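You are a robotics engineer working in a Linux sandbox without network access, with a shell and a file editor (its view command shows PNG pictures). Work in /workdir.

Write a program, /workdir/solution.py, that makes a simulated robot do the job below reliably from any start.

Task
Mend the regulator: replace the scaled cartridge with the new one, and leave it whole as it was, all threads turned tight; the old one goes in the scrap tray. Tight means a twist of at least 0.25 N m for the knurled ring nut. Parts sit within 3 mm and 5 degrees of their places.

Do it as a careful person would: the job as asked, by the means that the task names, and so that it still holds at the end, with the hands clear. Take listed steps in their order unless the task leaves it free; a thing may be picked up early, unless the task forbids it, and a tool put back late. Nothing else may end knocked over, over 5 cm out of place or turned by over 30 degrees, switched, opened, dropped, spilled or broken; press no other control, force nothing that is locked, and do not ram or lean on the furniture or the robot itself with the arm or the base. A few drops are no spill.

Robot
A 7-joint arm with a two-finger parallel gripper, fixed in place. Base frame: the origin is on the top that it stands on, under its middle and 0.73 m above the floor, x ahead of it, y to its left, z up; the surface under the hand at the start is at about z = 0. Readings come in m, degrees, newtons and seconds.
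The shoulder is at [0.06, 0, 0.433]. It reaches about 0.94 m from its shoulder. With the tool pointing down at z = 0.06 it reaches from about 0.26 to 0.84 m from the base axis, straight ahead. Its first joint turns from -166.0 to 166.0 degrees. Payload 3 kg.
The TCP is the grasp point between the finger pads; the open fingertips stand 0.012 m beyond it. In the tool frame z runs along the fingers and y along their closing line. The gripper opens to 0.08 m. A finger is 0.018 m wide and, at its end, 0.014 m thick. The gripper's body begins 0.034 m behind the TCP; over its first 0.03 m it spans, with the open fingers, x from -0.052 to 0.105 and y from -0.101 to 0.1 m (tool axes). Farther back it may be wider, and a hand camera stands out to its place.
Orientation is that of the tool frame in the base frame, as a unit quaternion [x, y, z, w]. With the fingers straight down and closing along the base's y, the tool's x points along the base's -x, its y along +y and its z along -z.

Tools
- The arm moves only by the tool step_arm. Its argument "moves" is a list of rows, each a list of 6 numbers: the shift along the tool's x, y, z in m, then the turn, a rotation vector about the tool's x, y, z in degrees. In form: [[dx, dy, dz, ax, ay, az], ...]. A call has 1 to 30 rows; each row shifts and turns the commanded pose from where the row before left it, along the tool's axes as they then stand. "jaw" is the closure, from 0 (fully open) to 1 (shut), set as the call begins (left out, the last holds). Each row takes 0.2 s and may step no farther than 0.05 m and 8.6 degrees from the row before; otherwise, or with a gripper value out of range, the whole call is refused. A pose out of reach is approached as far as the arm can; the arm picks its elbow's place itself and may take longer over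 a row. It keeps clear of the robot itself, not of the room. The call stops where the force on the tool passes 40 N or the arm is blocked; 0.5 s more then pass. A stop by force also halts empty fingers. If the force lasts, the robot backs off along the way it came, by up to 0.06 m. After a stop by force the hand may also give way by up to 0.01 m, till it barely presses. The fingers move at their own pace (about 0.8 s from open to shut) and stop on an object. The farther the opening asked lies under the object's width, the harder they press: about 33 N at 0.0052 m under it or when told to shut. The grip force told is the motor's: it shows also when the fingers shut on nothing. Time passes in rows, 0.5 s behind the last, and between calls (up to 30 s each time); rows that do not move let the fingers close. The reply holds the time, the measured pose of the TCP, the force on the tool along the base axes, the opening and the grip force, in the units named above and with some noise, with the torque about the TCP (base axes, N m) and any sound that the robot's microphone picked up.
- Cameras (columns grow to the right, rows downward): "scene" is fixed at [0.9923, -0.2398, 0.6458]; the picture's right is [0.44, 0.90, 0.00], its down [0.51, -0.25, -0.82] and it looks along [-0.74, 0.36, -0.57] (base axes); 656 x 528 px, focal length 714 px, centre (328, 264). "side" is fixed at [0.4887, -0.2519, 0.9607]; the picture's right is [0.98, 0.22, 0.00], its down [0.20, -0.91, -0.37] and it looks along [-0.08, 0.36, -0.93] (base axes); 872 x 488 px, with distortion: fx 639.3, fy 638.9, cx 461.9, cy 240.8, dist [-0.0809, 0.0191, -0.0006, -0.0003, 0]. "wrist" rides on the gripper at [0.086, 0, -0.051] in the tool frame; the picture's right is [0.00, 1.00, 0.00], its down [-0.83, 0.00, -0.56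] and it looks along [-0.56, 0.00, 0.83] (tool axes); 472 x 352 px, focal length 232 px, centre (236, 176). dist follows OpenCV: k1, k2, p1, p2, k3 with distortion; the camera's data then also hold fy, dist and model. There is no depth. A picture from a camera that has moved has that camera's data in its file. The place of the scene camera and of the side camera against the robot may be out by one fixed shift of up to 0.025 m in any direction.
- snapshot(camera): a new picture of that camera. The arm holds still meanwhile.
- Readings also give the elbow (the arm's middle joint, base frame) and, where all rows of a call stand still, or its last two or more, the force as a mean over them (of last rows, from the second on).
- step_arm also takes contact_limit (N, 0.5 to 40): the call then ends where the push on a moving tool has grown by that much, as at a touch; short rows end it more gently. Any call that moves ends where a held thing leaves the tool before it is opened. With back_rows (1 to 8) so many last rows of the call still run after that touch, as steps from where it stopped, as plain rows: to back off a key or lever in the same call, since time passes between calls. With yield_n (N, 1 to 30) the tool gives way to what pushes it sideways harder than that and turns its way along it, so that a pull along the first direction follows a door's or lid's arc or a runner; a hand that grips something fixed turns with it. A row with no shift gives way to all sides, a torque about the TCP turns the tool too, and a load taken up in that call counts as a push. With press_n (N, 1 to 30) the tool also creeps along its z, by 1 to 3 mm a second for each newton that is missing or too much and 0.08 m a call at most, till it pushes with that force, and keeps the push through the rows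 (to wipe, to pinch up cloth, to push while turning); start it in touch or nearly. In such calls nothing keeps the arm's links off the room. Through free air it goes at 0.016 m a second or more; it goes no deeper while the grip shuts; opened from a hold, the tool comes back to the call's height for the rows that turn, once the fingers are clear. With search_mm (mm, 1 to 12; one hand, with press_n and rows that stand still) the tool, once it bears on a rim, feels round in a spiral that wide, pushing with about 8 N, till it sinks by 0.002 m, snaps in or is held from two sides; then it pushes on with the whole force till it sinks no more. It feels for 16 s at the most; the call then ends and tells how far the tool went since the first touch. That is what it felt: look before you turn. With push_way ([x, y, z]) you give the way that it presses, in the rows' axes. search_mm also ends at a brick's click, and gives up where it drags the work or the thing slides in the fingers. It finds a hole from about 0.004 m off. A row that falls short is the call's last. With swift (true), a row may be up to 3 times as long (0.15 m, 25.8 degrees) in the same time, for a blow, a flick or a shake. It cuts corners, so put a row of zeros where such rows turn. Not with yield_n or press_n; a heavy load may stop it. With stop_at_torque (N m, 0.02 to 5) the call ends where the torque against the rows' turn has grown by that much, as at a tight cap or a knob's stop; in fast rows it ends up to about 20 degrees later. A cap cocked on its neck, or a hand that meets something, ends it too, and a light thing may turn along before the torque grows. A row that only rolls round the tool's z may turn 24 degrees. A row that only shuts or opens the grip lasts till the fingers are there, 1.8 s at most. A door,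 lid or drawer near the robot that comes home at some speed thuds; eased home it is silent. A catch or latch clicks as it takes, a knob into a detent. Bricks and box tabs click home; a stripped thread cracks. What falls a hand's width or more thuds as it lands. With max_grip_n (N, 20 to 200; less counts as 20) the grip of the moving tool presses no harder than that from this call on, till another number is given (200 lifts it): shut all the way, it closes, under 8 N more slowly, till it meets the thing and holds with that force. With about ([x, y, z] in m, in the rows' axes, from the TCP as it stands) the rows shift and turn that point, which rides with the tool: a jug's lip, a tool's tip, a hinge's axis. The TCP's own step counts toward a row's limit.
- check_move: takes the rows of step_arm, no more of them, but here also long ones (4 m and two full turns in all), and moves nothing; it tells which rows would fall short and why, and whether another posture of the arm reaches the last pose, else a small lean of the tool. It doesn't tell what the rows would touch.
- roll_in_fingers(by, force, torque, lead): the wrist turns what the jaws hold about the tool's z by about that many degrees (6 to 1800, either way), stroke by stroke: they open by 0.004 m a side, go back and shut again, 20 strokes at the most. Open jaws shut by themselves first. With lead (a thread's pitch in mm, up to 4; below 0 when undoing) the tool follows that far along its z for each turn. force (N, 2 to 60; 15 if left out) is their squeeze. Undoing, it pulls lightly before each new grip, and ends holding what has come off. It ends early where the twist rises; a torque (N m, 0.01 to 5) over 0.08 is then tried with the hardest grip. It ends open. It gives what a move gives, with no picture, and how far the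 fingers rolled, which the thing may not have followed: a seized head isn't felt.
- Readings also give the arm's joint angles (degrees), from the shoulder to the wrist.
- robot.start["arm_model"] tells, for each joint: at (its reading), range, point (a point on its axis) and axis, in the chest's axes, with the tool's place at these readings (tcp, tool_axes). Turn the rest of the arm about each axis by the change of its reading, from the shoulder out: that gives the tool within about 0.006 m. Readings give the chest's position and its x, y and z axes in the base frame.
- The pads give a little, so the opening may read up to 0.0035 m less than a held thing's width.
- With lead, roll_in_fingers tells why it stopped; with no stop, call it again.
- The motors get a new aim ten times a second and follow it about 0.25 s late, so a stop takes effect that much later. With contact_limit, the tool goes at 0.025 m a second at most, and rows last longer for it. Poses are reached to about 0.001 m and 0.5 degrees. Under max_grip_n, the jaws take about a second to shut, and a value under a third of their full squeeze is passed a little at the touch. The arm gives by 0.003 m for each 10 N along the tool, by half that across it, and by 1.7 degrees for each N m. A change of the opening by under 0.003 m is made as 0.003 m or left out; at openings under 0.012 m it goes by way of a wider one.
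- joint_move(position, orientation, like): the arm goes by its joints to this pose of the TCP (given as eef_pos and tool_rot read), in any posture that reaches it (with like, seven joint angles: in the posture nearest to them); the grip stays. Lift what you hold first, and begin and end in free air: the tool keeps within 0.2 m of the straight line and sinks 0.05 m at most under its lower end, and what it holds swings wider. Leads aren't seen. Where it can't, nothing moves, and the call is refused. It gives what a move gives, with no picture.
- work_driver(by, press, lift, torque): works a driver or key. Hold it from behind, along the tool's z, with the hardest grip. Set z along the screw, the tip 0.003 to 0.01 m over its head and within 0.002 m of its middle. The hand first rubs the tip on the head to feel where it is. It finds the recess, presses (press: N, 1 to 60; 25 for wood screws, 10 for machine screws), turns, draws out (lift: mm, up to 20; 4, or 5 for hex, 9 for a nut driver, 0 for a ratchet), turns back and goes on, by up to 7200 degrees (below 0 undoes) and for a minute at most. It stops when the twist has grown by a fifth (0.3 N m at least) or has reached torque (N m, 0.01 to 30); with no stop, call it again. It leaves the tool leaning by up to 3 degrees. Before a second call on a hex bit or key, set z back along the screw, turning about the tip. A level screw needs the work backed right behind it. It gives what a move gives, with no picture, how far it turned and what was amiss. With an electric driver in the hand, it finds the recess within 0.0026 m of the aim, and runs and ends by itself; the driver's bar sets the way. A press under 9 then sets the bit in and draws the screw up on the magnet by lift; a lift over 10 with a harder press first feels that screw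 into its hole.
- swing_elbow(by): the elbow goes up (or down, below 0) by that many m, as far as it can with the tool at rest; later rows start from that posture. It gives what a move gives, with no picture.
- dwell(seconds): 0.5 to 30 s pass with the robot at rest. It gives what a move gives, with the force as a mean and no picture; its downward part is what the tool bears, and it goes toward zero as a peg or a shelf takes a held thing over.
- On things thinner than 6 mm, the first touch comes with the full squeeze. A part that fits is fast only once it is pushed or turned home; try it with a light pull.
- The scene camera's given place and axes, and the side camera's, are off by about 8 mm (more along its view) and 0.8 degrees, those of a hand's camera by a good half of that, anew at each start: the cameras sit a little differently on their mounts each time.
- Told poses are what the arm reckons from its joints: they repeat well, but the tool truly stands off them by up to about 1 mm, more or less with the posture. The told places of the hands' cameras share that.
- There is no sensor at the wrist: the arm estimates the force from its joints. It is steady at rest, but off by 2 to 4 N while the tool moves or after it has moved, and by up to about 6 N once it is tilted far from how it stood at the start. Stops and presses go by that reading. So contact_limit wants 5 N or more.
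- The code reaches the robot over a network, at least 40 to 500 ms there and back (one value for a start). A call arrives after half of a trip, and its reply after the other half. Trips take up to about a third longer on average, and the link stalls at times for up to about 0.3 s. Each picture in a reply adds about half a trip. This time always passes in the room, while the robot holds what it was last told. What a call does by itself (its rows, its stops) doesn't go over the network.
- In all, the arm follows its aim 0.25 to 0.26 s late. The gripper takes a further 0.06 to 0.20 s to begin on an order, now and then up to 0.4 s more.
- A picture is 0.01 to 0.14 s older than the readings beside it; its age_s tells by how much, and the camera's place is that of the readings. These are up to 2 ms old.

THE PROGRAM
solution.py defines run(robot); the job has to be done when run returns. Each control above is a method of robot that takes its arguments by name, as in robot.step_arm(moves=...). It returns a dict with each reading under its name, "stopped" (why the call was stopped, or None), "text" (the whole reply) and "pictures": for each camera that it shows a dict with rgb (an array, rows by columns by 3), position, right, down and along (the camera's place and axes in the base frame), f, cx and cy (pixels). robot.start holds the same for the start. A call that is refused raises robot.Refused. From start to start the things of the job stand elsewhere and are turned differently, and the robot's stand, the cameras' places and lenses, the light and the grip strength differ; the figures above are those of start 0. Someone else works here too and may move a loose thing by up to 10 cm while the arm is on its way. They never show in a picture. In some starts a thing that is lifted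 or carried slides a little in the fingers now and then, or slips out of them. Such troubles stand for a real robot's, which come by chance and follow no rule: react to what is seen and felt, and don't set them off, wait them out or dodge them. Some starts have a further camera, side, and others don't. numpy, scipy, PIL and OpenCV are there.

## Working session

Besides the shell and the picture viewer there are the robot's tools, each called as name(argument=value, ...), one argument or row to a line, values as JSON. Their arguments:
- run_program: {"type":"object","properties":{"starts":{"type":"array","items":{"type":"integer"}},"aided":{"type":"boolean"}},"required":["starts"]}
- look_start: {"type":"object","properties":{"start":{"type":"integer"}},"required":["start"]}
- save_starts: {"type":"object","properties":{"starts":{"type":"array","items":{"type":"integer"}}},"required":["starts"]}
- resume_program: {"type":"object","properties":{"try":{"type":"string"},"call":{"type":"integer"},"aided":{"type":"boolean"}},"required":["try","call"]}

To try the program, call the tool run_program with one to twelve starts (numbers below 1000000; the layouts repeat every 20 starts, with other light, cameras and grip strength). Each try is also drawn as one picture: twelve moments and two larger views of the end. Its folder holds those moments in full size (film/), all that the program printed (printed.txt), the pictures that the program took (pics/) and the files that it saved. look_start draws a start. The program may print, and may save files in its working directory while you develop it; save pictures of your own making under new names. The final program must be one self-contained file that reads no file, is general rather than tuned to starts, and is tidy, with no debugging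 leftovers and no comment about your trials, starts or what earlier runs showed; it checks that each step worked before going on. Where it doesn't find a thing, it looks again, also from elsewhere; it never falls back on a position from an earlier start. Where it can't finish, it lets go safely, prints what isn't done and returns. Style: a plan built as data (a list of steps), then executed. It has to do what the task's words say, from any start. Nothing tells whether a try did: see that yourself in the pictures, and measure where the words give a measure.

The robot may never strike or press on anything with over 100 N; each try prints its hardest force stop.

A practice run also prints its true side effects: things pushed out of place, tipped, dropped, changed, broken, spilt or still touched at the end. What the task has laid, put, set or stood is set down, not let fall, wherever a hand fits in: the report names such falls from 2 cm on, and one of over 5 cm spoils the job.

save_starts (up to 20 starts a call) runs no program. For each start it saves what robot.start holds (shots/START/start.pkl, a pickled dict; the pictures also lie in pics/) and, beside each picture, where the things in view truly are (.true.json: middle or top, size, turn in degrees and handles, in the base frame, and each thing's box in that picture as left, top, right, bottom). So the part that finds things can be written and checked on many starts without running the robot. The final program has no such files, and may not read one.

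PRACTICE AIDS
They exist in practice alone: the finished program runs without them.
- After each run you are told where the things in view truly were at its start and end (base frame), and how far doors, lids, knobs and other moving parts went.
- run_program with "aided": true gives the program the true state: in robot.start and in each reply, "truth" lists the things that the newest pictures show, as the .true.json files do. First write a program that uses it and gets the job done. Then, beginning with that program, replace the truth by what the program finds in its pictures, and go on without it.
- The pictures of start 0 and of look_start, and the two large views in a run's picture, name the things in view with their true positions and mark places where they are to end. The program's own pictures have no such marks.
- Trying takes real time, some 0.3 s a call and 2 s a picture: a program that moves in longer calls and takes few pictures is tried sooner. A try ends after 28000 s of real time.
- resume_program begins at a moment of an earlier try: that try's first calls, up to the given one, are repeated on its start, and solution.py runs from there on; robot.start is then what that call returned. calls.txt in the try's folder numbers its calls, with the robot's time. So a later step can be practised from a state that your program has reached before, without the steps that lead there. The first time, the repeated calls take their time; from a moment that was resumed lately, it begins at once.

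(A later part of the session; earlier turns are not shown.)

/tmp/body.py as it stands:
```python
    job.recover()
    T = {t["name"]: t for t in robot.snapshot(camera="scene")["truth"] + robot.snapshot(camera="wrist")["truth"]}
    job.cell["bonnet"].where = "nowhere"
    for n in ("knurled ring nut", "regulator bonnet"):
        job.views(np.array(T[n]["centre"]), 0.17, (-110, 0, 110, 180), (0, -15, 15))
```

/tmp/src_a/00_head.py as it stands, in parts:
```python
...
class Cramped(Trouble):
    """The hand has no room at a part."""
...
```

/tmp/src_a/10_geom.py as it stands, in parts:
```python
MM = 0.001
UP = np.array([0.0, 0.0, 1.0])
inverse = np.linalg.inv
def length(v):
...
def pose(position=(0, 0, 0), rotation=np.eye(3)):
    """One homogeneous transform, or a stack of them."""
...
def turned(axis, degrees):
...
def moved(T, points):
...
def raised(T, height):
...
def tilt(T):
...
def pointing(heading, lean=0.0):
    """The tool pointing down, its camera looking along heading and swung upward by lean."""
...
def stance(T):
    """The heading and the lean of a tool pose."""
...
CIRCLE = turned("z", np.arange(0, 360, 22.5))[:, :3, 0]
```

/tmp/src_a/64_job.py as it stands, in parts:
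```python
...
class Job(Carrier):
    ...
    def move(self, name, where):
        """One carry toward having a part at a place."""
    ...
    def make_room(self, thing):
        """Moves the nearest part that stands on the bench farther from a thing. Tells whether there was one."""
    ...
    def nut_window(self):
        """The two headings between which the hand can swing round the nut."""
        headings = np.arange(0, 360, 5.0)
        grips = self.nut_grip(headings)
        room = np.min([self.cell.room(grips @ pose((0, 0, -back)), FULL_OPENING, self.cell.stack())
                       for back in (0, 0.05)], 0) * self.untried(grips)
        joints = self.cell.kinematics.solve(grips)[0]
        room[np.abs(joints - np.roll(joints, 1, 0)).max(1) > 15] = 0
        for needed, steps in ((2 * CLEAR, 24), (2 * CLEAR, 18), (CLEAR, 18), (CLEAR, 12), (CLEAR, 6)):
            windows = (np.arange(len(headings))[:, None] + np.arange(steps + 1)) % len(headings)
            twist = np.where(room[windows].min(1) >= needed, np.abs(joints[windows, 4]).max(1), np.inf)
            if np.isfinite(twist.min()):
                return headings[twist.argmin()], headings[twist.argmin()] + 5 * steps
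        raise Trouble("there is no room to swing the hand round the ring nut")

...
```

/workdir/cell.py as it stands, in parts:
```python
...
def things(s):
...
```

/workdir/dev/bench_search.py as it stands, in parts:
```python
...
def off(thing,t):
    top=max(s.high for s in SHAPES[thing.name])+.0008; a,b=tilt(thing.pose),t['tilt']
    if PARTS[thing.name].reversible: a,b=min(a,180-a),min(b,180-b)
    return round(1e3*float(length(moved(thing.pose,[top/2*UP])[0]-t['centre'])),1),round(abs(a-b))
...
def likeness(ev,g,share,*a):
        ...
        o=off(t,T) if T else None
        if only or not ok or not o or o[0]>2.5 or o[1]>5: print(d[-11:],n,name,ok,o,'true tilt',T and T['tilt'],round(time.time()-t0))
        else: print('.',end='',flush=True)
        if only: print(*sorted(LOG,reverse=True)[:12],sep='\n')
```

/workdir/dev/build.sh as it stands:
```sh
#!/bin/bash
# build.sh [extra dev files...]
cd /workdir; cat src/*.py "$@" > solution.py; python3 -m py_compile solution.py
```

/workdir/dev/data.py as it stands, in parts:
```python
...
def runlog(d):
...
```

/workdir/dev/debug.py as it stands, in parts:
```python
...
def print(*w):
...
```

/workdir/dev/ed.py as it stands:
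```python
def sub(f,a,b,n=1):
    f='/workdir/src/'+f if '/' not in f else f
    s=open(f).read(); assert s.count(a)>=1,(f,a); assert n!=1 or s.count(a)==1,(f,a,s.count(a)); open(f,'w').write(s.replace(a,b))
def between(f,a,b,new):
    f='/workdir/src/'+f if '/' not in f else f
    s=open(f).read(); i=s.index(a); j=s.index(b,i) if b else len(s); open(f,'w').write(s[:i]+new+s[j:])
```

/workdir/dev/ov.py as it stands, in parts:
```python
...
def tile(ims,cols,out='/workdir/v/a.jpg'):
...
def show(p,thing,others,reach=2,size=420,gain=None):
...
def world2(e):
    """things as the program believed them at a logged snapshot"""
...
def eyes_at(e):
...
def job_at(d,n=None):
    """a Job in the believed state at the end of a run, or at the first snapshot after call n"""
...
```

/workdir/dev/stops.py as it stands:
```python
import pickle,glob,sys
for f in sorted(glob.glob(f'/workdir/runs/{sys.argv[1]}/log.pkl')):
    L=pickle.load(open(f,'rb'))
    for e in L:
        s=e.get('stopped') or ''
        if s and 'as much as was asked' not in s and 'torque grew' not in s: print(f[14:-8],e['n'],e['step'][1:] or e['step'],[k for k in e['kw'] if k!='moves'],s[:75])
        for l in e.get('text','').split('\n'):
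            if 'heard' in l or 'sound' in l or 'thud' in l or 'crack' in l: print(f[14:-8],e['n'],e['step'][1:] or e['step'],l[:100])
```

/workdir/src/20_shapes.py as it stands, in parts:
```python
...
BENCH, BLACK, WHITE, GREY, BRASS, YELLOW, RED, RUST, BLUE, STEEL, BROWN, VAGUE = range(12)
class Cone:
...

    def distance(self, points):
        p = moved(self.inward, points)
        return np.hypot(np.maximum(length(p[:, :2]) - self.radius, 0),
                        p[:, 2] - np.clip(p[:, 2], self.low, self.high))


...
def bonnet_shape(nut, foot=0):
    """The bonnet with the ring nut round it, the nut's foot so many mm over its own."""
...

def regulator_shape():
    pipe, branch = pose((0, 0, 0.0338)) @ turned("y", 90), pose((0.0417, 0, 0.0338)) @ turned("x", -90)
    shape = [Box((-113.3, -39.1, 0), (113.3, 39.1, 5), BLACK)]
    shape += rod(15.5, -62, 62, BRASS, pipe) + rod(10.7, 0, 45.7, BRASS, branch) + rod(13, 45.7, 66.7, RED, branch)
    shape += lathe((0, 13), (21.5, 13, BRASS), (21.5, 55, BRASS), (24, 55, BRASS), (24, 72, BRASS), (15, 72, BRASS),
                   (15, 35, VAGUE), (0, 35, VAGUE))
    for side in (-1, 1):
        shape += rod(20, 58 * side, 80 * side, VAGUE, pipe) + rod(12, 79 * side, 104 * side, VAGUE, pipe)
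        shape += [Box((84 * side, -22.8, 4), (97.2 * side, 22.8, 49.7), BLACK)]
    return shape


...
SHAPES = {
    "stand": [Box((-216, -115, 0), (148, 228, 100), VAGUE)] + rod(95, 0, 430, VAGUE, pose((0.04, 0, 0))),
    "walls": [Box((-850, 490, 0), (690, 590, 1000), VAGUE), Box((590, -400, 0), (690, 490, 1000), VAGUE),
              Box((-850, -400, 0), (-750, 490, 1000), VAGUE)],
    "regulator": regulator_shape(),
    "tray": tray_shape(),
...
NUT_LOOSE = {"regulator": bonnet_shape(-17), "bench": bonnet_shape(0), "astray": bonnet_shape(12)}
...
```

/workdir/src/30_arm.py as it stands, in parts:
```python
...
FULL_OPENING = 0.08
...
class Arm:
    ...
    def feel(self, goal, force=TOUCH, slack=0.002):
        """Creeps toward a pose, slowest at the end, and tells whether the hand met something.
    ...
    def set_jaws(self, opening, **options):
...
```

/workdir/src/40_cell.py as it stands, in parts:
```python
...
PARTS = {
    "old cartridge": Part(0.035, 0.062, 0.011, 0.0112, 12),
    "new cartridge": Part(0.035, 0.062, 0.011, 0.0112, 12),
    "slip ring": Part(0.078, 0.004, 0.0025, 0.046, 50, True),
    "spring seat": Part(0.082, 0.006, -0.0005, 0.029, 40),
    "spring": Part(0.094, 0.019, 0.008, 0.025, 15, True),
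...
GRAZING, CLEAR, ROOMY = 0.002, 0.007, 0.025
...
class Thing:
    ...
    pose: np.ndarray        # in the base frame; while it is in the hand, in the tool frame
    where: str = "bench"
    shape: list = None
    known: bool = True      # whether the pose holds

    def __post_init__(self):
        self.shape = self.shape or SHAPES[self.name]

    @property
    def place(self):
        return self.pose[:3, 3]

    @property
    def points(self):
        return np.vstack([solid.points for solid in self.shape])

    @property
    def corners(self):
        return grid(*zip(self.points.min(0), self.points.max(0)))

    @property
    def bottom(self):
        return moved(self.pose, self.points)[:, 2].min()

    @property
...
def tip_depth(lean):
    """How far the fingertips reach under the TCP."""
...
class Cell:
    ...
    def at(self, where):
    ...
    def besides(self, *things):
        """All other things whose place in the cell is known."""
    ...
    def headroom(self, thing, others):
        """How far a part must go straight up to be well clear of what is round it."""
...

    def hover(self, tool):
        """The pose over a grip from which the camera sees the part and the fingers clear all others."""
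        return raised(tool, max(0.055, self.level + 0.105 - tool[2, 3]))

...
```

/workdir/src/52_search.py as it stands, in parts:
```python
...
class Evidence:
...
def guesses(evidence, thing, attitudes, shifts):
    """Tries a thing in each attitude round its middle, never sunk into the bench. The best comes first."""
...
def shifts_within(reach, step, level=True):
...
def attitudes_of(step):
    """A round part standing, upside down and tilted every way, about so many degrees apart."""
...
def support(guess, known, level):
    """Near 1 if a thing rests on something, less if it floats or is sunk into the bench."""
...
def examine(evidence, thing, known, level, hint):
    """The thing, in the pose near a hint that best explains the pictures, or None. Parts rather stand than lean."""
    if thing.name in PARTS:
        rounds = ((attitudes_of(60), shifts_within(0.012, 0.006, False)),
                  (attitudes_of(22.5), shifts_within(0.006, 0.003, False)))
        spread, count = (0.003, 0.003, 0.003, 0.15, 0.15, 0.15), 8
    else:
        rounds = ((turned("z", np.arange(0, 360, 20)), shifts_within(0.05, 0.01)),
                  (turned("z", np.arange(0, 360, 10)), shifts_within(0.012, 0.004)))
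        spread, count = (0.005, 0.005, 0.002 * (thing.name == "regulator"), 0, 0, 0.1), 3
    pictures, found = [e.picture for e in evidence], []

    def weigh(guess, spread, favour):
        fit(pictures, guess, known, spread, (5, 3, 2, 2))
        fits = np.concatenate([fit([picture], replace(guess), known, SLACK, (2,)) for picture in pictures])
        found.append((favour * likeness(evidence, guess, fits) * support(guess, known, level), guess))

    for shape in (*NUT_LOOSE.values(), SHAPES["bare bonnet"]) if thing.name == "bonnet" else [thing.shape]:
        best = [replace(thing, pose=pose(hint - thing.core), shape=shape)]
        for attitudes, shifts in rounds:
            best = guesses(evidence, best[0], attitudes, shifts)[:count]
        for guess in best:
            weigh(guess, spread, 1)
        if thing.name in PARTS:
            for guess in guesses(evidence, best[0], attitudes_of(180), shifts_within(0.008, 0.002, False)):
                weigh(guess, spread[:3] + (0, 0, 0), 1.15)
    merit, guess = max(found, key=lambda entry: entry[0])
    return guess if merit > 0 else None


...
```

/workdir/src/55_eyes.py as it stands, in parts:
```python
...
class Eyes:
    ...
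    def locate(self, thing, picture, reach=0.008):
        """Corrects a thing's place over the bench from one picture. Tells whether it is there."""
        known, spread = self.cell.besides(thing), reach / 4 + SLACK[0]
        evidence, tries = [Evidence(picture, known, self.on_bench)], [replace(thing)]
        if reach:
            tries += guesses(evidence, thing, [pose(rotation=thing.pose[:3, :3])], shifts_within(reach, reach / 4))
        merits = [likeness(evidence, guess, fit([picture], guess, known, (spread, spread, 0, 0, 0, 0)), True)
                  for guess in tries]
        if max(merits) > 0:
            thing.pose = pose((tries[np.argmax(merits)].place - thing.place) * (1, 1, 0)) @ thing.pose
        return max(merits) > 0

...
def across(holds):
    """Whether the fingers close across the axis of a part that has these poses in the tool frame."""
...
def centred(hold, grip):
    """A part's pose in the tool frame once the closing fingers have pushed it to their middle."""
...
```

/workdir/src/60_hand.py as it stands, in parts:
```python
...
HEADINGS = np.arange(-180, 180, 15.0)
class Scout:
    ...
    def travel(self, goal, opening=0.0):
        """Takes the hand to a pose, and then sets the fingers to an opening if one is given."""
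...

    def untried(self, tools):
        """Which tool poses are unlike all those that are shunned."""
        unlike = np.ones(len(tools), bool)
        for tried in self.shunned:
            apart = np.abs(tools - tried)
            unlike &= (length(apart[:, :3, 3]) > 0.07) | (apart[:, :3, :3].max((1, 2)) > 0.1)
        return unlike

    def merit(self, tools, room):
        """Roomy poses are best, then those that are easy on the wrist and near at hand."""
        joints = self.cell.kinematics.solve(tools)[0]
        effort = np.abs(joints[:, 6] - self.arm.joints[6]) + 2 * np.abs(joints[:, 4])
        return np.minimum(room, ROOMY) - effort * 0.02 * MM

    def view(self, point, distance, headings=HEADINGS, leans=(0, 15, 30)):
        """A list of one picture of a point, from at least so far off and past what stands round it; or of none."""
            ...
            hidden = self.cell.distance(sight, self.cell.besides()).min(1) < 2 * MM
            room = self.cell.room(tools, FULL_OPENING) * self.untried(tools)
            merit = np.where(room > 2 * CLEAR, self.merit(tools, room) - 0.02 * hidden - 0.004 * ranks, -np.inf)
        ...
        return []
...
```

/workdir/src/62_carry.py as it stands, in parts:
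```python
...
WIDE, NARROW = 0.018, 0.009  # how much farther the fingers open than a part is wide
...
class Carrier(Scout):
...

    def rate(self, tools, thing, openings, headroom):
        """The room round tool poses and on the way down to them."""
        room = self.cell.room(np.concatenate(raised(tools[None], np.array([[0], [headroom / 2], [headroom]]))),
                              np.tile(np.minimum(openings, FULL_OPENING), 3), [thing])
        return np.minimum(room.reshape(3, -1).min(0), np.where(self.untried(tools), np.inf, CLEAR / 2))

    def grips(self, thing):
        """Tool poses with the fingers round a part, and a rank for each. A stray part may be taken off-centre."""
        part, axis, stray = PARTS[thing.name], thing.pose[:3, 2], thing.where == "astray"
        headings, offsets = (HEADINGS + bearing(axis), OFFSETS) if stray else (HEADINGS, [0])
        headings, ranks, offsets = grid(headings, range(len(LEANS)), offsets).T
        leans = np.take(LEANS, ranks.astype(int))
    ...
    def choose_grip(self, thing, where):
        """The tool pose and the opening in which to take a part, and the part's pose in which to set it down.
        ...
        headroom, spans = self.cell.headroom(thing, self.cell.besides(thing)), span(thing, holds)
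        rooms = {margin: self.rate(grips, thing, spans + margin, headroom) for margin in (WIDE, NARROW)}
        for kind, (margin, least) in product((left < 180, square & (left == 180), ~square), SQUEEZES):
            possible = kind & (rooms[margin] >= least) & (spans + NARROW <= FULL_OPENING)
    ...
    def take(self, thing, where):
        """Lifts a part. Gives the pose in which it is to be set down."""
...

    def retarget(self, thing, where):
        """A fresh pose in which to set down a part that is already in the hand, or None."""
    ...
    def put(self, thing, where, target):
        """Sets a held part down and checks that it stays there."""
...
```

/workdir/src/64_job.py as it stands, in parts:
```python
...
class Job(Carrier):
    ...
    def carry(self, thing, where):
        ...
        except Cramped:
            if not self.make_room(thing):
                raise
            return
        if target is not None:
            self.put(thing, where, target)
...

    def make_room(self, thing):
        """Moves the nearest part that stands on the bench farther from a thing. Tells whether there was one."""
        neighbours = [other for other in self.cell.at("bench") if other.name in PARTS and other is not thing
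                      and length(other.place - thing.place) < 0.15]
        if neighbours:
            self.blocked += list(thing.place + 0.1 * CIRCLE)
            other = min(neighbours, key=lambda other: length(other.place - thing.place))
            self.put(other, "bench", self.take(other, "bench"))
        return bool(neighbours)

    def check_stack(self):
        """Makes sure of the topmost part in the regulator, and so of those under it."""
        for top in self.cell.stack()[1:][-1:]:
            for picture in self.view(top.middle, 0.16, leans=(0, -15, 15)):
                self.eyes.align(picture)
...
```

```bash
cd /workdir; export OMP_NUM_THREADS=1; python3 dev/log.py 053_start210 99 128 bonnet nut | sed -E 's/posi=.*like=\[[^]]*\]/JM/; s/orie=\[[^]]*\]//' | cut -c1-220; grep -E "^ +(99|121) " runs/053_start210/log.txt | cut -c1-200; cat > /tmp/a.py <<'EOF'
exec(open('/workdir/dev/ov.py').read())
ims=[]
L,S=runlog(glob.glob('/workdir/runs/053_start210')[0])
for e in [x for x in S if x['n']<=121][-3:]+[x for x in S if x['n']>121][:1]:
    e2=[x for x in S if x['n']>121][0]
    ey,W,p=eyes_at(e); t=world2(e2)['bonnet']
    known=ey.cell.besides(W['bonnet'])
    ims.append(show(p,t,known,size=400))
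tile(ims,2)
EOF
python3 /tmp/a.py
```

```text
99 snap [('bonnet', [0.361, 0.393, 0.025], 32.0, 87), ('nut', [0.362, 0.394, 0.027], -157.0, 90)]
100 move=1 [0.3824, 0.3655, 0.1652] [126.8   0.1] err [ 0.1 -0.3 -0.2] F [2.4, 0.1, -0.3] M 0.03 0.0799 
101 JM  [0.376, 0.3614, 0.1653] [-66.5  62.1] err [-6.3 -4.4 -0.1] F [-1.7, -1.6, -0.7] M 0.13 0.0799 
102 move=3 [0.3761, 0.362, 0.1051] [-66.2  62.3] err [ 0.2  0.1 -0.3] F [-0.4, -0.9, 0.4] M 0.19 0.0799 
103 move=1 jaw=0.31 [0.376, 0.362, 0.1052] [-66.2  62.3] err [ 0.1  0.1 -0.2] F [-0.3, -0.8, 0.3] M 0.2 0.0548 
104 snap [('bonnet', [0.361, 0.393, 0.025], 32.0, 87), ('nut', [0.362, 0.394, 0.027], -157.0, 90)]
105 move=1 [0.3757, 0.3622, 0.0792] [-66.2  62.3] err [-0.1  0.3  0.4] F [-0.2, -1.8, -0.9] M 0.19 0.0548 
106 move=11 cont=8 [0.3758, 0.362, 0.0338] [-66.3  62.2] err [-0.1  0.1 -0. ] F [1.8, 0.2, 0.0] M 0.61 0.0548 
107 move=1 jaw=1.0 [0.3758, 0.362, 0.0338] [-66.3  62.2] err [-0.1  0.1 -0. ] F [1.8, 0.3, 0.1] M 0.61 0.0446 
108 move=1 jaw=0.19 [0.3758, 0.362, 0.0338] [-66.3  62.2] err [-0.1  0.1 -0. ] F [1.8, 0.2, 0.1] M 0.63 0.0647 
109 move=22 cont=16 [0.3757, 0.3614, 0.1335] [-66.3  62.2] err [-0.1 -0.5 -0.3] F [0.7, -1.4, -2.6] M 0.09 0.0647 
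110 move=6 cont=16 [0.3757, 0.3618, 0.1537] [-66.3  62.2] err [-0.1 -0.1 -0.2] F [-0.8, -0.5, -2.4] M -0.01 0.0647 
111 JM  [0.2908, 0.3483, 0.2211] [15.5  0.1] err [-85.  -13.6  67.2] F [0.5, -1.7, -1.7] M -0.02 0.0647 
112 move=1 jaw=0.0 [0.2908, 0.3484, 0.2211] [15.5  0. ] err [ 0.   0.4 -0.1] F [0.7, -1.4, -1.4] M 0.0 0.0795 
113 snap [('bonnet', [0.362, 0.394, 0.025], 35.0, 87), ('nut', [0.362, 0.394, 0.027], -157.0, 90)]
114 JM  [0.3548, 0.2944, 0.2208] [75.5  0.2] err [ 64.  -53.6  -0.4] F [-1.0, 0.8, 0.1] M 0.24 0.0795 
115 snap [('bonnet', [0.362, 0.394, 0.025], 35.0, 87), ('nut', [0.362, 0.394, 0.027], -157.0, 90)]
116 JM  [0.334, 0.4028, 0.1412] [-32.3   0. ] err [-20.8 108.7 -80. ] F [0.9, -2.3, 0.8] M 0.17 0.0795 
117 snap [('bonnet', [0.362, 0.394, 0.025], 35.0, 87), ('nut', [0.362, 0.394, 0.027], -157.0, 90)]
118 JM  [0.3358, 0.3788, 0.1413] [17.5  0.1] err [  1.9 -24.    0. ] F [2.0, 1.2, -0.4] M 0.12 0.0795 
119 snap [('bonnet', [0.362, 0.394, 0.025], 35.0, 87), ('nut', [0.362, 0.394, 0.027], -157.0, 90)]
120 JM  [0.3817, 0.3754, 0.1408] [127.3   0.1] err [45.9 -3.8 -0.5] F [-0.2, 0.4, -0.4] M 0.15 0.0795 
121 snap [('bonnet', [0.362, 0.394, 0.025], 35.0, 87), ('nut', [0.362, 0.394, 0.027], -157.0, 90)]
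122 JM  [0.3529, 0.4154, 0.1058] [113.    0.3] err [-28.5  40.5 -35.5] F [1.8, -0.8, -0.2] M 0.13 0.0795 
123 move=1 jaw=0.31 [0.3524, 0.4157, 0.1053] [113.1   0.3] err [-0.3  0.4 -0.1] F [2.7, -0.3, 0.4] M 0.23 0.0545 
124 snap [('bonnet', [0.362, 0.394, 0.025], 35.0, 87), ('nut', [0.362, 0.394, 0.027], -157.0, 90)]
125 move=1 [0.3528, 0.4148, 0.0776] [113.1   0. ] err [ 0.1 -0.5  0.5] F [2.1, -1.1, 0.9] M 0.32 0.0545 
126 move=12 cont=8 [0.3531, 0.4155, 0.0323] [113.1  -0.1] err [0.4 0.2 0.2] F [1.7, -0.1, 0.2] M 0.38 0.0545 
127 move=1 jaw=1.0 [0.353, 0.4154, 0.0322] [113.1  -0.1] err [0.3 0.1 0.1] F [1.8, -0.1, 0.2] M 0.38 0.0525 
128 move=1 jaw=0.09 [0.353, 0.4154, 0.0322] [113.3  -0.1] err [0.3 0.1 0.1] F [1.7, -0.2, 0.1] M 0.39 0.0726 
      99 search 3 True bonnet [0.64 1.55 1.  ] [355, 409, 27] tilt 91 BAD (19.0, 4) cpu 37
    99 found astray bonnet [0.64 1.55 1.  ] [355, 409, 27] tilt 91 BAD (19.0, 4)
    99 grip bonnet [-66.  62.] 0.055  -> bench [0.358 0.357 0.005] tilt 11 cpu 1.3
      121 search 3 True bonnet [0.62 1.63 1.  ] [373, 367, 28] tilt 92 BAD (7.9, 5) cpu 35
    121 found astray bonnet [0.62 1.63 1.  ] [373, 367, 28] tilt 92 BAD (7.9, 5)
    121 grip bonnet [113.  -0.] 0.055  -> bench [0.34  0.318 0.029] tilt 92 cpu 1.6
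```

View /workdir/v/a.jpg

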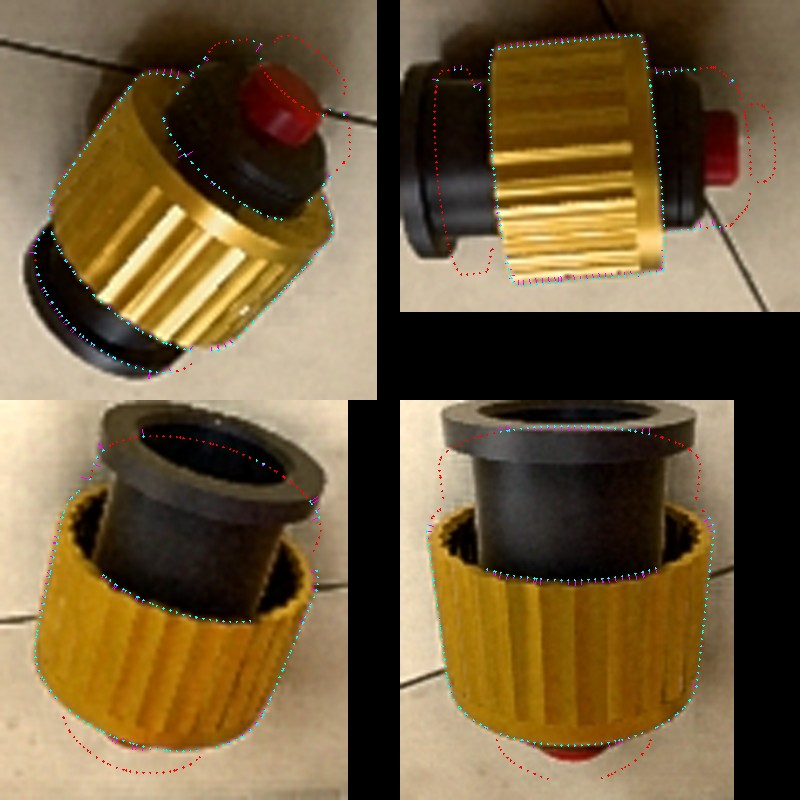

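```bash
cd /workdir; export OMP_NUM_THREADS=1; grep -E "grip spring button" runs/053_start211/log.txt | cut -c1-200 | tail -12; python3 dev/log.py 053_start211 597 606 button | sed -E 's/posi=.*like=\[[^]]*\]/JM/; s/orie=\[[^]]*\]//' | cut -c1-220;  python3 dev/log.py 053_start211 626 631 button | sed -E 's/posi=.*like=\[[^]]*\]/JM/; s/orie=\[[^]]*\]//' | cut -c1-220; python3 dev/stops.py '053_start211' | cut -c1-200; cat > /tmp/a.py <<'EOF'
exec(open('/workdir/dev/ov.py').read())
ims=[]
L,S=runlog(glob.glob('/workdir/runs/053_start211')[0])
for e in [x for x in S if x['n']<=601][-3:]:
    ims.append(cv2.resize(cv2.imread(e['file']),None,fx=1.2,fy=1.2))
L,S=runlog(glob.glob('/workdir/runs/053_start213')[0])
for e in [x for x in S if x['n']<=205][-3:]:
    ims.append(cv2.resize(cv2.imread(e['file']),None,fx=1.2,fy=1.2))
tile(ims,3)
EOF
python3 /tmp/a.py
```

```text
    564 grip spring button [-60.  -0.] 0.044  -> regulator [0.499 0.105 0.129] tilt 0 cpu 0.8
    596 grip spring button [-120.  -18.] 0.044  -> bench [ 0.553 -0.061  0.022] tilt 100 cpu 2.4
    623 grip spring button [-120.  -18.] 0.044  -> bench [ 0.553 -0.061  0.022] tilt 100 cpu 2.3
    650 grip spring button [-120.  -18.] 0.044  -> bench [ 0.553 -0.061  0.023] tilt 100 cpu 2.3
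    680 grip spring button [-120.  -18.] 0.044  -> bench [ 0.553 -0.061  0.022] tilt 100 cpu 2.2
    706 grip spring button [-120.  -18.] 0.044  -> bench [ 0.553 -0.061  0.022] tilt 100 cpu 2.3
    733 grip spring button [-120.  -18.] 0.044  -> bench [ 0.553 -0.061  0.022] tilt 100 cpu 2.2
    759 grip spring button [-120.  -18.] 0.044  -> bench [ 0.553 -0.061  0.022] tilt 100 cpu 2.3
    786 grip spring button [-120.  -18.] 0.044  -> bench [ 0.553 -0.061  0.022] tilt 100 cpu 2.2
    813 grip spring button [-120.  -18.] 0.044  -> bench [ 0.553 -0.061  0.022] tilt 100 cpu 2.4
    840 grip spring button [-120.  -18.] 0.044  -> bench [ 0.553 -0.061  0.022] tilt 100 cpu 2.5
    866 grip spring button [-120.  -18.] 0.044  -> bench [ 0.553 -0.061  0.022] tilt 100 cpu 2.5
597 move=2 [0.5355, 0.1648, 0.135] [97.3  0. ] err [-0.1  0.2  0.6] F [2.0, 0.3, -1.2] M -0.26 0.0798 
598 JM  [0.5377, 0.1721, 0.134] [-119.7  -17.8] err [ 2.1  7.5 -0.4] F [0.8, 0.3, -1.4] M -0.13 0.0798 
599 move=1 [0.5382, 0.1723, 0.1061] [-119.8  -18. ] err [ 0.5 -0.1  0.1] F [0.9, 0.1, -1.6] M 0.08 0.0798 
600 move=1 jaw=0.45 [0.5381, 0.1724, 0.1061] [-119.8  -18. ] err [0.4 0.  0.1] F [0.8, 0.0, -1.7] M 0.08 0.0438 
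601 snap [('button', [0.535, 0.168, 0.009], 166.0, 180)]
602 move=2 [0.5373, 0.1728, 0.0621] [-119.8  -18.1] err [-0.4  0.4 -0.2] F [0.8, -0.2, 0.0] M 0.13 0.0438 
603 move=12 cont=8 [0.5395, 0.1737, 0.0523] [-119.9  -18.1] err [ 1.8  1.3 35. ] F [-0.2, 0.1, 1.5] M 0.14 0.0438 stopped in row 5: the force on the tool passed its
604 move=1 jaw=0.2 [0.5395, 0.1737, 0.0522] [-119.9  -18.1] err [ 0.   0.  -0.1] F [-0.3, -0.1, -0.1] M 0.14 0.0638 
605 move=7 cont=16 [0.5396, 0.1732, 0.072] [-119.9  -18.1] err [ 0.1 -0.5 -0.3] F [0.6, 0.5, -1.4] M -0.19 0.0638 
606 move=7 cont=16 [0.5398, 0.1735, 0.0923] [-119.9  -18. ] err [ 0.3 -0.2  0. ] F [1.9, 0.8, -1.6] M -0.19 0.0638 
626 move=1 [0.538, 0.1723, 0.106] [-120.2  -18.1] err [ 0.4  0.  -0.1] F [0.9, -0.3, -1.1] M 0.18 0.0798 
627 move=1 jaw=0.45 [0.5377, 0.1722, 0.1058] [-120.2  -18.1] err [ 0.1 -0.1 -0.3] F [1.1, -0.2, -1.0] M 0.18 0.0438 
628 snap [('button', [0.535, 0.168, 0.009], 166.0, 180)]
629 move=2 [0.538, 0.1726, 0.062] [-120.2  -18.2] err [ 0.4  0.3 -0.2] F [0.7, 0.1, 0.2] M -0.05 0.0438 
630 move=11 cont=8 [0.5401, 0.1729, 0.0515] [-120.2  -18.3] err [ 2.5  0.6 34.3] F [1.1, -0.7, 0.1] M -0.1 0.0439 stopped in row 4: the force on the tool passed its
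631 move=1 jaw=0.2 [0.54, 0.1729, 0.0514] [-120.2  -18.3] err [-0.1  0.  -0.1] F [0.8, -0.4, -0.8] M -0.1 0.064 
053_start211 347 ('spring', 'bench') heard: thud
053_start211 375 ('spring seat', 'bench') heard: thud
053_start211 493 ('spring', 'regulator') heard: thud
053_start211 576 ('spring button', 'regulator') heard: thud
053_start211 603 ('spring button', 'regulator') ['contact_limit'] stopped in row 5: the force on the tool passed its limit at 40 N (the readi
053_start211 630 ('spring button', 'regulator') ['contact_limit'] stopped in row 4: the force on the tool passed its limit at 40 N (the readi
053_start211 657 ('spring button', 'regulator') ['contact_limit'] stopped in row 4: the force on the tool passed its limit at 40 N (the readi
053_start211 687 ('spring button', 'regulator') ['contact_limit'] stopped in row 4: the force on the tool passed its limit at 40 N (the readi
053_start211 740 ('spring button', 'regulator') ['contact_limit'] stopped in row 4: the force on the tool passed its limit at 40 N (the readi
053_start211 766 ('spring button', 'regulator') ['contact_limit'] stopped in row 5: the force on the tool passed its limit at 40 N (the readi
053_start211 820 ('spring button', 'regulator') ['contact_limit'] stopped in row 5: the force on the tool passed its limit at 40 N (the readi
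053_start211 847 ('spring button', 'regulator') ['contact_limit'] stopped in row 4: the force on the tool passed its limit at 40 N (the readi
```

View /workdir/v/a.jpg

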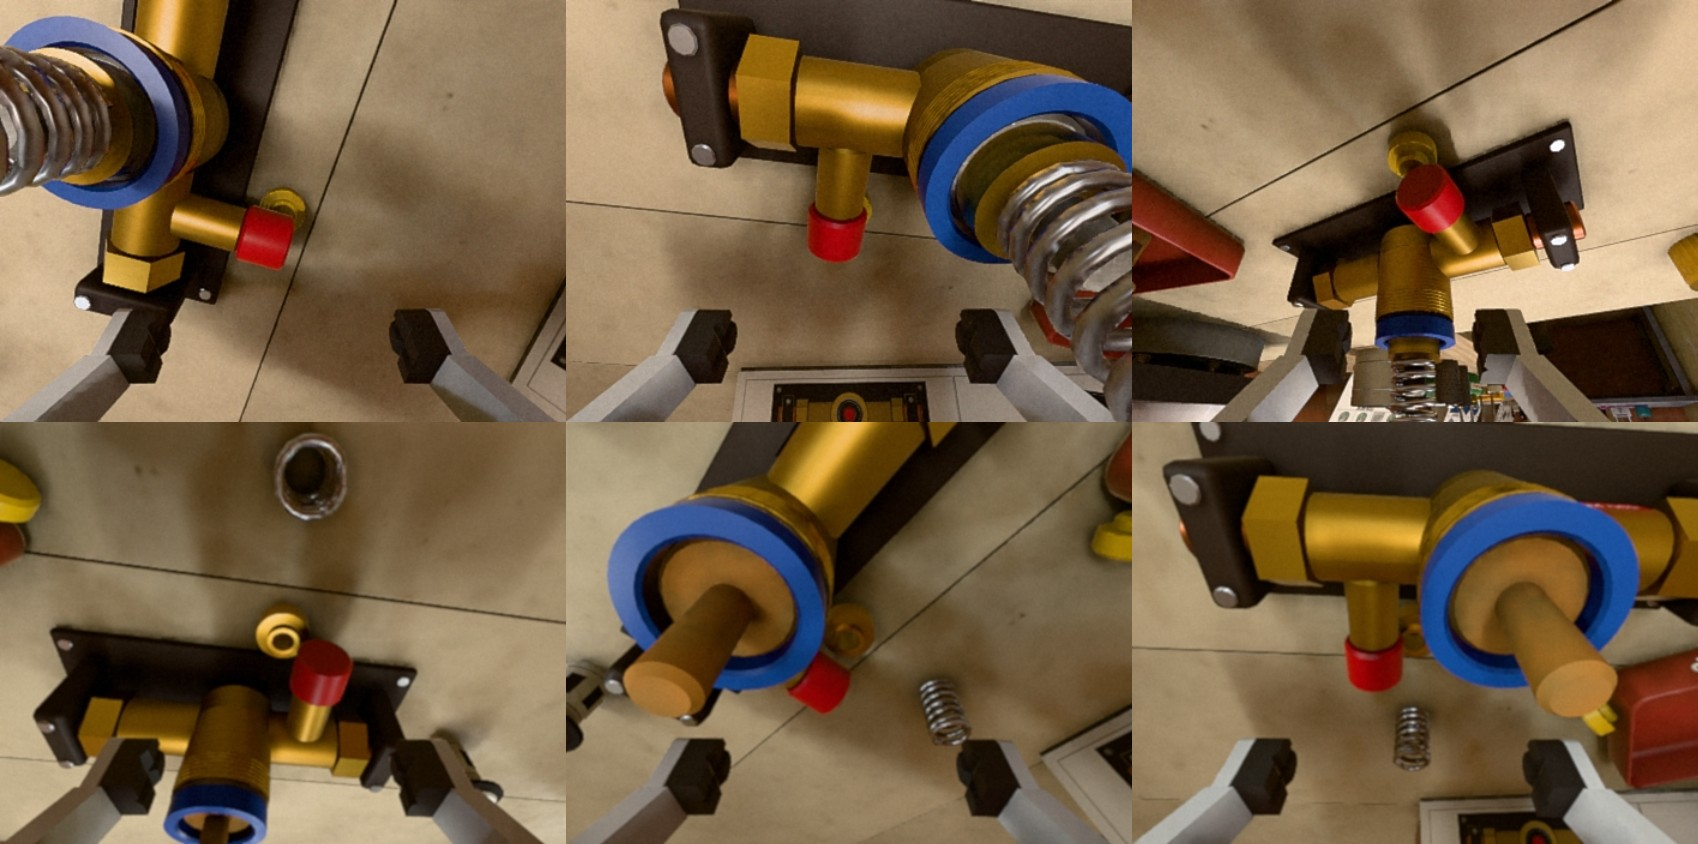

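```bash
cd /workdir; export OMP_NUM_THREADS=1; grep -n "untried\|NUT_LOOSE\|head_down_grip\|\.grip\b" src/*; cat > /tmp/e1.py <<'EOF'
import sys; sys.path.insert(0,'/workdir/dev')
from ed import *
between('60_hand.py','''    def untried(self, tools):''','''    def merit(''','''    def failures(self, tools):
        """For each tool pose, how many of the shunned ones are like it."""
        apart = np.abs(tools[:, None] - np.reshape(self.shunned, (-1, 4, 4)))
        return ((length(apart[..., :3, 3]) < 0.07) & (apart[..., :3, :3].max((2, 3)) < 0.1)).sum(1)

''')
sub('60_hand.py','* self.untried(tools)','* (self.failures(tools) == 0)')
sub('64_job.py','* self.untried(grips)','* (self.failures(grips) == 0)')
between('62_carry.py','''    def rate(self''','''    def grips(''','''    def rate(self, tools, thing, openings, headroom):
        """The room round tool poses and on the way down to them. One that has failed counts as tight, then as shut."""
        room = np.take((np.inf, CLEAR / 2, 0), self.failures(tools), mode="clip")
        for height in np.linspace(0, 1, 6) ** 1.5 * headroom:
            some = room > 0
            if some.any():
                here = self.cell.room(raised(tools[some], height), np.minimum(openings[some], FULL_OPENING), [thing])
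                room[some] = np.minimum(room[some], here)
        return room

''')
EOF
python3 /tmp/e1.py; cat > /tmp/a.py <<'EOF'
exec(open('/workdir/dev/ov.py').read())
import time
for d,n,name in (('053_start211',601,'spring button'),('053_start213',561,'spring seat')):
  for OFFSETS in ((0,.005,-.005),(0,.004,-.004,.008,-.008),(0,.004,-.004,.008,-.008,.011,-.011)):
    j,L,S,e=job_at(glob.glob('/workdir/runs/'+d)[0],n); t=j.cell[name]; t.where='astray'
    for x in j.cell.things.values():
        if x.where=='hand' or not x.known and x.name in PARTS: x.where='nowhere'; x.known=False
    t0=time.time()
    try:
        g,o,tg=j.choose_grip(t,'bench'); print(d,moved(inverse(j.cell['regulator'].pose),[t.middle]).round(3),np.round(stance(g)),round(o,3),(inverse(g)@t.pose)[:3,3].round(4),round(float(tilt(tg))),round(time.time()-t0,1))
    except Cramped as c: print(d,c,round(time.time()-t0,1))
EOF
python3 /tmp/a.py
```

```text
src/20_shapes.py:149:NUT_LOOSE = {"regulator": bonnet_shape(-17), "bench": bonnet_shape(0), "astray": bonnet_shape(12)}
src/20_shapes.py:154:    return NUT_LOOSE.get(where, SHAPES[name]) if name == "bonnet" else SHAPES[name]
src/40_cell.py:12:    head_down_grip: float = None
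src/40_cell.py:23:    "bare bonnet": Part(0.087, 0.052, 0.012, 0.037, 25, head_down_grip=0.02),
src/52_search.py:128:    for shape in (*NUT_LOOSE.values(), SHAPES["bare bonnet"]) if thing.name == "bonnet" else [thing.shape]:
src/55_eyes.py:90:        hold = centred(inverse(picture.tool) @ thing.pose, PARTS[thing.name].grip)
src/60_hand.py:38:    def untried(self, tools):
src/60_hand.py:61:            room = self.cell.room(tools, FULL_OPENING) * self.untried(tools)
src/62_carry.py:40:        return np.minimum(room.reshape(3, -1).min(0), np.where(self.untried(tools), np.inf, CLEAR / 2))
src/62_carry.py:49:        height = tilt(thing.pose) > 120 and part.head_down_grip or part.grip
src/62_carry.py:115:        holds = np.array([centred(hold, PARTS[thing.name].grip) for hold in inverse(grips) @ thing.pose])
src/64_job.py:158:                       for back in (0, 0.05)], 0) * self.untried(grips)
053_start211 [[0.036 0.064 0.008]] [105.  30.] 0.044 [-0.0005  0.      0.0008] 180 1.4
053_start211 [[0.036 0.064 0.008]] [105.  30.] 0.044 [-0.0005  0.      0.0008] 180 2.1
053_start211 [[0.036 0.064 0.008]] [-120.  -18.] 0.044 [-0.0104  0.      0.0036] 100 2.6
053_start213 there is no room to take the spring seat to the bench 1.0
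053_start213 [[0.022 0.06  0.008]] [120.  30.] 0.047 [-0.0038  0.      0.0225] 0 1.8
053_start213 [[0.022 0.06  0.008]] [120.  30.] 0.047 [-0.0012  0.      0.024 ] 0 2.4
```

```bash
cd /workdir; export OMP_NUM_THREADS=1; cat dev/mkres.py; cat > /tmp/e1.py <<'EOF'
import sys; sys.path.insert(0,'/workdir/dev')
from ed import *
# overhang + drag
sub('40_cell.py','''    def hover(self, tool):''','''    def overhung(self, thing):
        """Whether a loose part lies partly under the regulator, so that it cannot be lifted straight up."""
        points = moved(raised(thing.pose, np.arange(0.01, 0.06, 0.005)), 0.9 * thing.points + 0.1 * thing.core)
        return thing.where != "regulator" and self.distance(points, [self["regulator"]]).min() <= 0

    def hover(self, tool):''')
sub('62_carry.py','''        rooms = {margin: self.rate(grips, thing, spans + margin, headroom) for margin in (WIDE, NARROW)}
''','''        shut = (self.cell.room(grips, np.minimum(spans, FULL_OPENING), [thing]) > 0) & (not self.cell.overhung(thing))
        rooms = {margin: self.rate(grips, thing, spans + margin, headroom) * shut for margin in (WIDE, NARROW)}
''')
sub('62_carry.py','''    def retarget(self''','''    def drag(self, thing):
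        """Draws a part that the fingers cannot get round into the open, with the shut fingertips on its top."""
        others, radius = self.cell.besides(thing), thing.corners[-1, 0]
        free = self.cell.distance(thing.middle + np.multiply.outer(np.arange(0, 0.05, 0.01), CIRCLE), others)
        top = np.r_[thing.middle[:2], moved(thing.pose, thing.points)[:, 2].max() + tip_depth(0)]
        for offset in np.arange(0, 0.8 * radius + 0.009, 0.003) if free[0, 0] < radius + 0.03 else ():
            tools = np.concatenate([pose(top + offset * side) @ pointing(HEADINGS) for side in CIRCLE])
            room = self.rate(tools, thing, np.zeros(len(tools)), self.cell.headroom(thing, others))
            if room.max() >= CLEAR:
                tool = tools[np.argmax(np.where(room >= CLEAR, self.merit(tools, room), -np.inf))]
                break
        else:
            raise Cramped(f"the hand cannot get at the {thing.name}")
        self.travel(self.cell.hover(tool))
        self.arm.set_jaws(0)
        self.arm.feel(raised(tool, -0.008), slack=0.01)
        thing.known, thing.where = False, "astray"
        self.shunned.append(tool)
        self.arm.move(pose(0.04 * CIRCLE[free.sum(0).argmax()]) @ self.arm.aim, 0.003, press_n=6)
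        self.arm.aim = self.arm.tool

    def retarget(self''')
sub('64_job.py','''            if not self.make_room(thing):
                raise
            return
''','''            self.make_room(thing)
            return
''')
between('64_job.py','''    def make_room(self''','''    def check_stack''','''    def make_room(self, thing):
        """Moves the nearest part that stands on the bench farther from a thing, or else the thing into the open."""
        neighbours = [other for other in self.cell.at("bench") if other.name in PARTS and other is not thing
                      and length(other.place - thing.place) < 0.15]
        if neighbours and not self.cell.overhung(thing):
            self.blocked += list(thing.place + 0.1 * CIRCLE)
            other = min(neighbours, key=lambda other: length(other.place - thing.place))
            self.put(other, "bench", self.take(other, "bench"))
        elif thing.where == "regulator":
            raise Cramped(f"there is no room to take the {thing.name} out")
        else:
            self.drag(thing)

''')
# the nut's place on a stray bonnet
sub('20_shapes.py','''NUT_LOOSE = {"regulator": bonnet_shape(-17), "bench": bonnet_shape(0), "astray": bonnet_shape(12)}
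''','''NUT_LOOSE = {"regulator": bonnet_shape(-17), "bench": bonnet_shape(0)}
''')
sub('20_shapes.py','''def regulator_shape():''','''def nut_height(shape):
    """How far the ring nut's foot is over the bonnet's in one of these shapes."""
    return shape[-1].points[0, 2]


def regulator_shape():''')
between('52_search.py','''    for shape in (*NUT_LOOSE.values(), SHAPES["bare bonnet"])''','''    merit, guess = max(found''','''    for shape in (*NUT_LOOSE.values(), SHAPES["bare bonnet"]) if thing.name == "bonnet" else [thing.shape]:
        best = [replace(thing, pose=pose(hint - thing.core), shape=shape)]
        for attitudes, shifts in rounds:
            best = guesses(evidence, best[0], attitudes, shifts)[:count]
        merits = [weigh(guess, spread, 1) for guess in best]
        if thing.name in PARTS:
            for guess in guesses(evidence, best[0], attitudes_of(180), shifts_within(0.008, 0.002, False)):
                weigh(guess, spread[:3] + (0, 0, 0), 1.15)
        if shape is NUT_LOOSE["bench"]:  # the bonnet may have slid any way through its nut
            for nut, flip in product(range(-17, 40, 4), turned("x", np.array([0, 180]))):
                middle = best[np.argmax(merits)].pose @ pose(0.0165 * UP) @ flip
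                weigh(replace(thing, pose=middle @ pose(-(nut + 16.5) * MM * UP), shape=bonnet_shape(nut)), spread, 1)
''')
sub('52_search.py','''        found.append((favour * likeness(evidence, guess, fits) * support(guess, known, level), guess))
''','''        found.append((favour * likeness(evidence, guess, fits) * support(guess, known, level), guess))
        return fits.mean()
''')
sub('52_search.py','merits = [weigh','shares = [weigh'); sub('52_search.py','np.argmax(merits)','np.argmax(shares)')
sub('40_cell.py','''    head_down_grip: float = None
''','')
sub('40_cell.py',''', 25, head_down_grip=0.02),''',''', 25),''')
sub('40_cell.py','''    def distance(self, points):
        """From each''','''    @property
    def grip(self):
        """How far over its foot a part is taken; the bonnet where its ring nut leaves it free, and from above."""
        if self.name == "bonnet":
            return max(PARTS["bonnet"].grip, nut_height(self.shape) + 0.042) if nut_height(self.shape) < 0.024 else 0.014
        return 0.02 if self.name == "bare bonnet" and tilt(self.pose) > 120 else PARTS[self.name].grip

    def distance(self, points):
        """From each''')
sub('55_eyes.py','PARTS[thing.name].grip)','thing.grip)')
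sub('62_carry.py','centred(hold, PARTS[thing.name].grip)','centred(hold, thing.grip)')
sub('62_carry.py','''        height = tilt(thing.pose) > 120 and part.head_down_grip or part.grip
        points = np.where(across(inverse(tools) @ thing.pose)[:, None], thing.place + height * axis, thing.middle)''',
'''        points = np.where(across(inverse(tools) @ thing.pose)[:, None], thing.place + thing.grip * axis, thing.middle)''')
EOF
python3 /tmp/e1.py; awk 'length>120 {print FILENAME": "FNR": "length}' src/*; python3 - <<'EOF'
exec(open('/workdir/dev/ov.py').read())
print(nut_height(bonnet_shape(12)),nut_height(bonnet_shape(-17)))
EOF
(python3 dev/bench_search.py '053_start21[025]' | cut -c1-200) & (python3 dev/bench_search.py '0[34][5-8]_start124' | cut -c1-200 > /tmp/b0.txt); wait; echo; cat /tmp/b0.txt
```

```text
"""mkres.py RUN N [body.py]: writes dev/res.py, which restores the believed state of RUN at the snapshot at/after call N"""
import sys,base64
exec(open('/workdir/dev/ov.py').read())
d='/workdir/runs/'+sys.argv[1]; n=int(sys.argv[2])
L,S=runlog(d); e=[x for x in S if x['n']>=n][0]
st=pickle.load(open('/workdir/shots/%d/start.pkl'%(int(d.split('start')[1])%20),'rb'))
w=json.load(open(d+'/pics/000_wrist.json')) if glob.glob(d+'/pics/000_wrist.json') else st['pictures']['wrist']
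start={k:v for k,v in st.items() if k not in('pictures','truth')}; start['pictures']={'wrist':{k:np.array(w[k]).tolist() for k in('position','right','down','along')}}
state=dict(start=start,things={k:(T.tolist(),a,bool(b)) for k,(T,a,b) in e['things'].items()},mount=e['mount'].tolist(),step=e['step'])
body=open(sys.argv[3]).read() if len(sys.argv)>3 else '''
    job.recover()
    for step in PLAN[PLAN.index(tuple(S["step"])):][:STEPS]:
        try:
            job.do(*step)
        except (Trouble, robot.Refused) as trouble:
            print("Stopped", step, trouble)
            return
    print("Done")
'''
open('/workdir/dev/res.py','w').write(f'''

STEPS = 1


def _run(robot):
    import json
    S = json.loads({json.dumps(state,default=lambda o:np.array(o).tolist())!r})
    now, robot.start = robot.start, S["start"]
    job = Job(robot)
    _STEP[0] = tuple(S["step"])
    for k, (T, where, known) in S["things"].items():
        t = job.cell[k]
        t.pose, t.where, t.known, t.shape = np.array(T), where, known, shape_at(k, where)
    job.eyes.mount, job.nut_turned = np.array(S["mount"]), THREAD
    job.arm.note(now if "eef_pos" in now else robot.step_arm(moves=[STILL]))
    job.arm.aim = job.arm.tool
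{body}''')
src/40_cell.py: 71: 121
0.04 0.011
Still running in the background as job /tmp/bash_jobs.1000/c6ad8a2d67a8 (pid 8216).Traceback (most recent call last):
  File "/workdir/dev/bench_search.py", line 18, in <module>
    ok=ey.search(t,ps,t.middle); T=es[-1]['T'].get(TRUE[name])
                                                   ~~~~^^^^^^
KeyError: 'bare bonnet'
```

```bash
cd /workdir; export OMP_NUM_THREADS=1; kill -- -$(cat /tmp/bash_jobs.1000/c6ad8a2d67a8/pid) 2>/dev/null; cat /tmp/bash_jobs.1000/c6ad8a2d67a8/stdout; cat /tmp/b0.txt; cat > /tmp/e1.py <<'EOF'
import sys; sys.path.insert(0,'/workdir/dev')
from ed import *
sub('20_shapes.py','shape[-1].points[0, 2]','shape[-1].points[-1, 2]')
sub('40_cell.py','''            return max(PARTS["bonnet"].grip, nut_height(self.shape) + 0.042) if nut_height(self.shape) < 0.024 else 0.014
''','''            nut = nut_height(self.shape)
            return max(PARTS["bonnet"].grip, nut + 0.042) if nut < 0.024 else 0.014
''')
sub('/workdir/dev/bench_search.py',"T=es[-1]['T'].get(TRUE[name])","T=es[-1]['T'].get(TRUE.get(name,'regulator bonnet' if 'bonnet' in name else 'knurled ring nut'))")
sub('/workdir/dev/bench_search.py',"top=max(s.high for s in SHAPES[thing.name])+.0008","top=max(s.high for s in SHAPES[thing.name] if thing.name!='bonnet' or s.colour==RED)+.0008")
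sub('/workdir/dev/bench_search.py',"        if only or not ok","        if name=='bonnet': print(d[-11:],n,'nut',round(nut_height(t.shape)*1e3) if t.shape is not SHAPES['bare bonnet'] else 'bare',o,round(time.time()-t0),flush=True)\n        elif only or not ok")
sub('/workdir/dev/bench_search.py',"        if only: print(*","        if only and 0: print(*")
EOF
python3 /tmp/e1.py; (timeout 500 python3 dev/bench_search.py '053_start21[025]' 99 121 181 96 140 | cut -c1-200) & (timeout 500 python3 dev/bench_search.py '0[345][2578]_start[12][02]4' | cut -c1-200 > /tmp/b0.txt); wait; echo; cat /tmp/b0.txt
```

```text
"""mkres.py RUN N [body.py]: writes dev/res.py, which restores the believed state of RUN at the snapshot at/after call N"""
import sys,base64
exec(open('/workdir/dev/ov.py').read())
d='/workdir/runs/'+sys.argv[1]; n=int(sys.argv[2])
L,S=runlog(d); e=[x for x in S if x['n']>=n][0]
st=pickle.load(open('/workdir/shots/%d/start.pkl'%(int(d.split('start')[1])%20),'rb'))
w=json.load(open(d+'/pics/000_wrist.json')) if glob.glob(d+'/pics/000_wrist.json') else st['pictures']['wrist']
start={k:v for k,v in st.items() if k not in('pictures','truth')}; start['pictures']={'wrist':{k:np.array(w[k]).tolist() for k in('position','right','down','along')}}
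state=dict(start=start,things={k:(T.tolist(),a,bool(b)) for k,(T,a,b) in e['things'].items()},mount=e['mount'].tolist(),step=e['step'])
body=open(sys.argv[3]).read() if len(sys.argv)>3 else '''
    job.recover()
    for step in PLAN[PLAN.index(tuple(S["step"])):][:STEPS]:
        try:
            job.do(*step)
        except (Trouble, robot.Refused) as trouble:
            print("Stopped", step, trouble)
            return
    print("Done")
'''
open('/workdir/dev/res.py','w').write(f'''

STEPS = 1


def _run(robot):
    import json
    S = json.loads({json.dumps(state,default=lambda o:np.array(o).tolist())!r})
    now, robot.start = robot.start, S["start"]
    job = Job(robot)
    _STEP[0] = tuple(S["step"])
    for k, (T, where, known) in S["things"].items():
        t = job.cell[k]
        t.pose, t.where, t.known, t.shape = np.array(T), where, known, shape_at(k, where)
    job.eyes.mount, job.nut_turned = np.array(S["mount"]), THREAD
    job.arm.note(now if "eef_pos" in now else robot.step_arm(moves=[STILL]))
    job.arm.aim = job.arm.tool
{body}''')
src/40_cell.py: 71: 121
0.04 0.011
46_start124 14 bonnet False (1.8, 0) true tilt 95 81
53_start210 99 nut 19 (2.0, 5) 40
53_start210 121 nut 27 (0.6, 1) 40
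53_start210 181 nut 19 (1.6, 5) 37
53_start212 99 nut -17 (1.9, 0) 56
53_start215 96 nut -17 (2.2, 0) 58

47_start124 14 nut bare (1.9, 3) 40
..................48_start124 16 nut -9 (5.1, 6) 40
48_start124 49 nut 0 (0.8, 0) 39
..52_start204 309 nut -1 (1.4, 1) 40
```

```bash
cd /workdir; export OMP_NUM_THREADS=1; cp -r src bak/src_054; python3 dev/mkres.py 053_start211 578 && dev/build.sh dev/debug.py dev/res.py && echo ok
```

```text
ok
```

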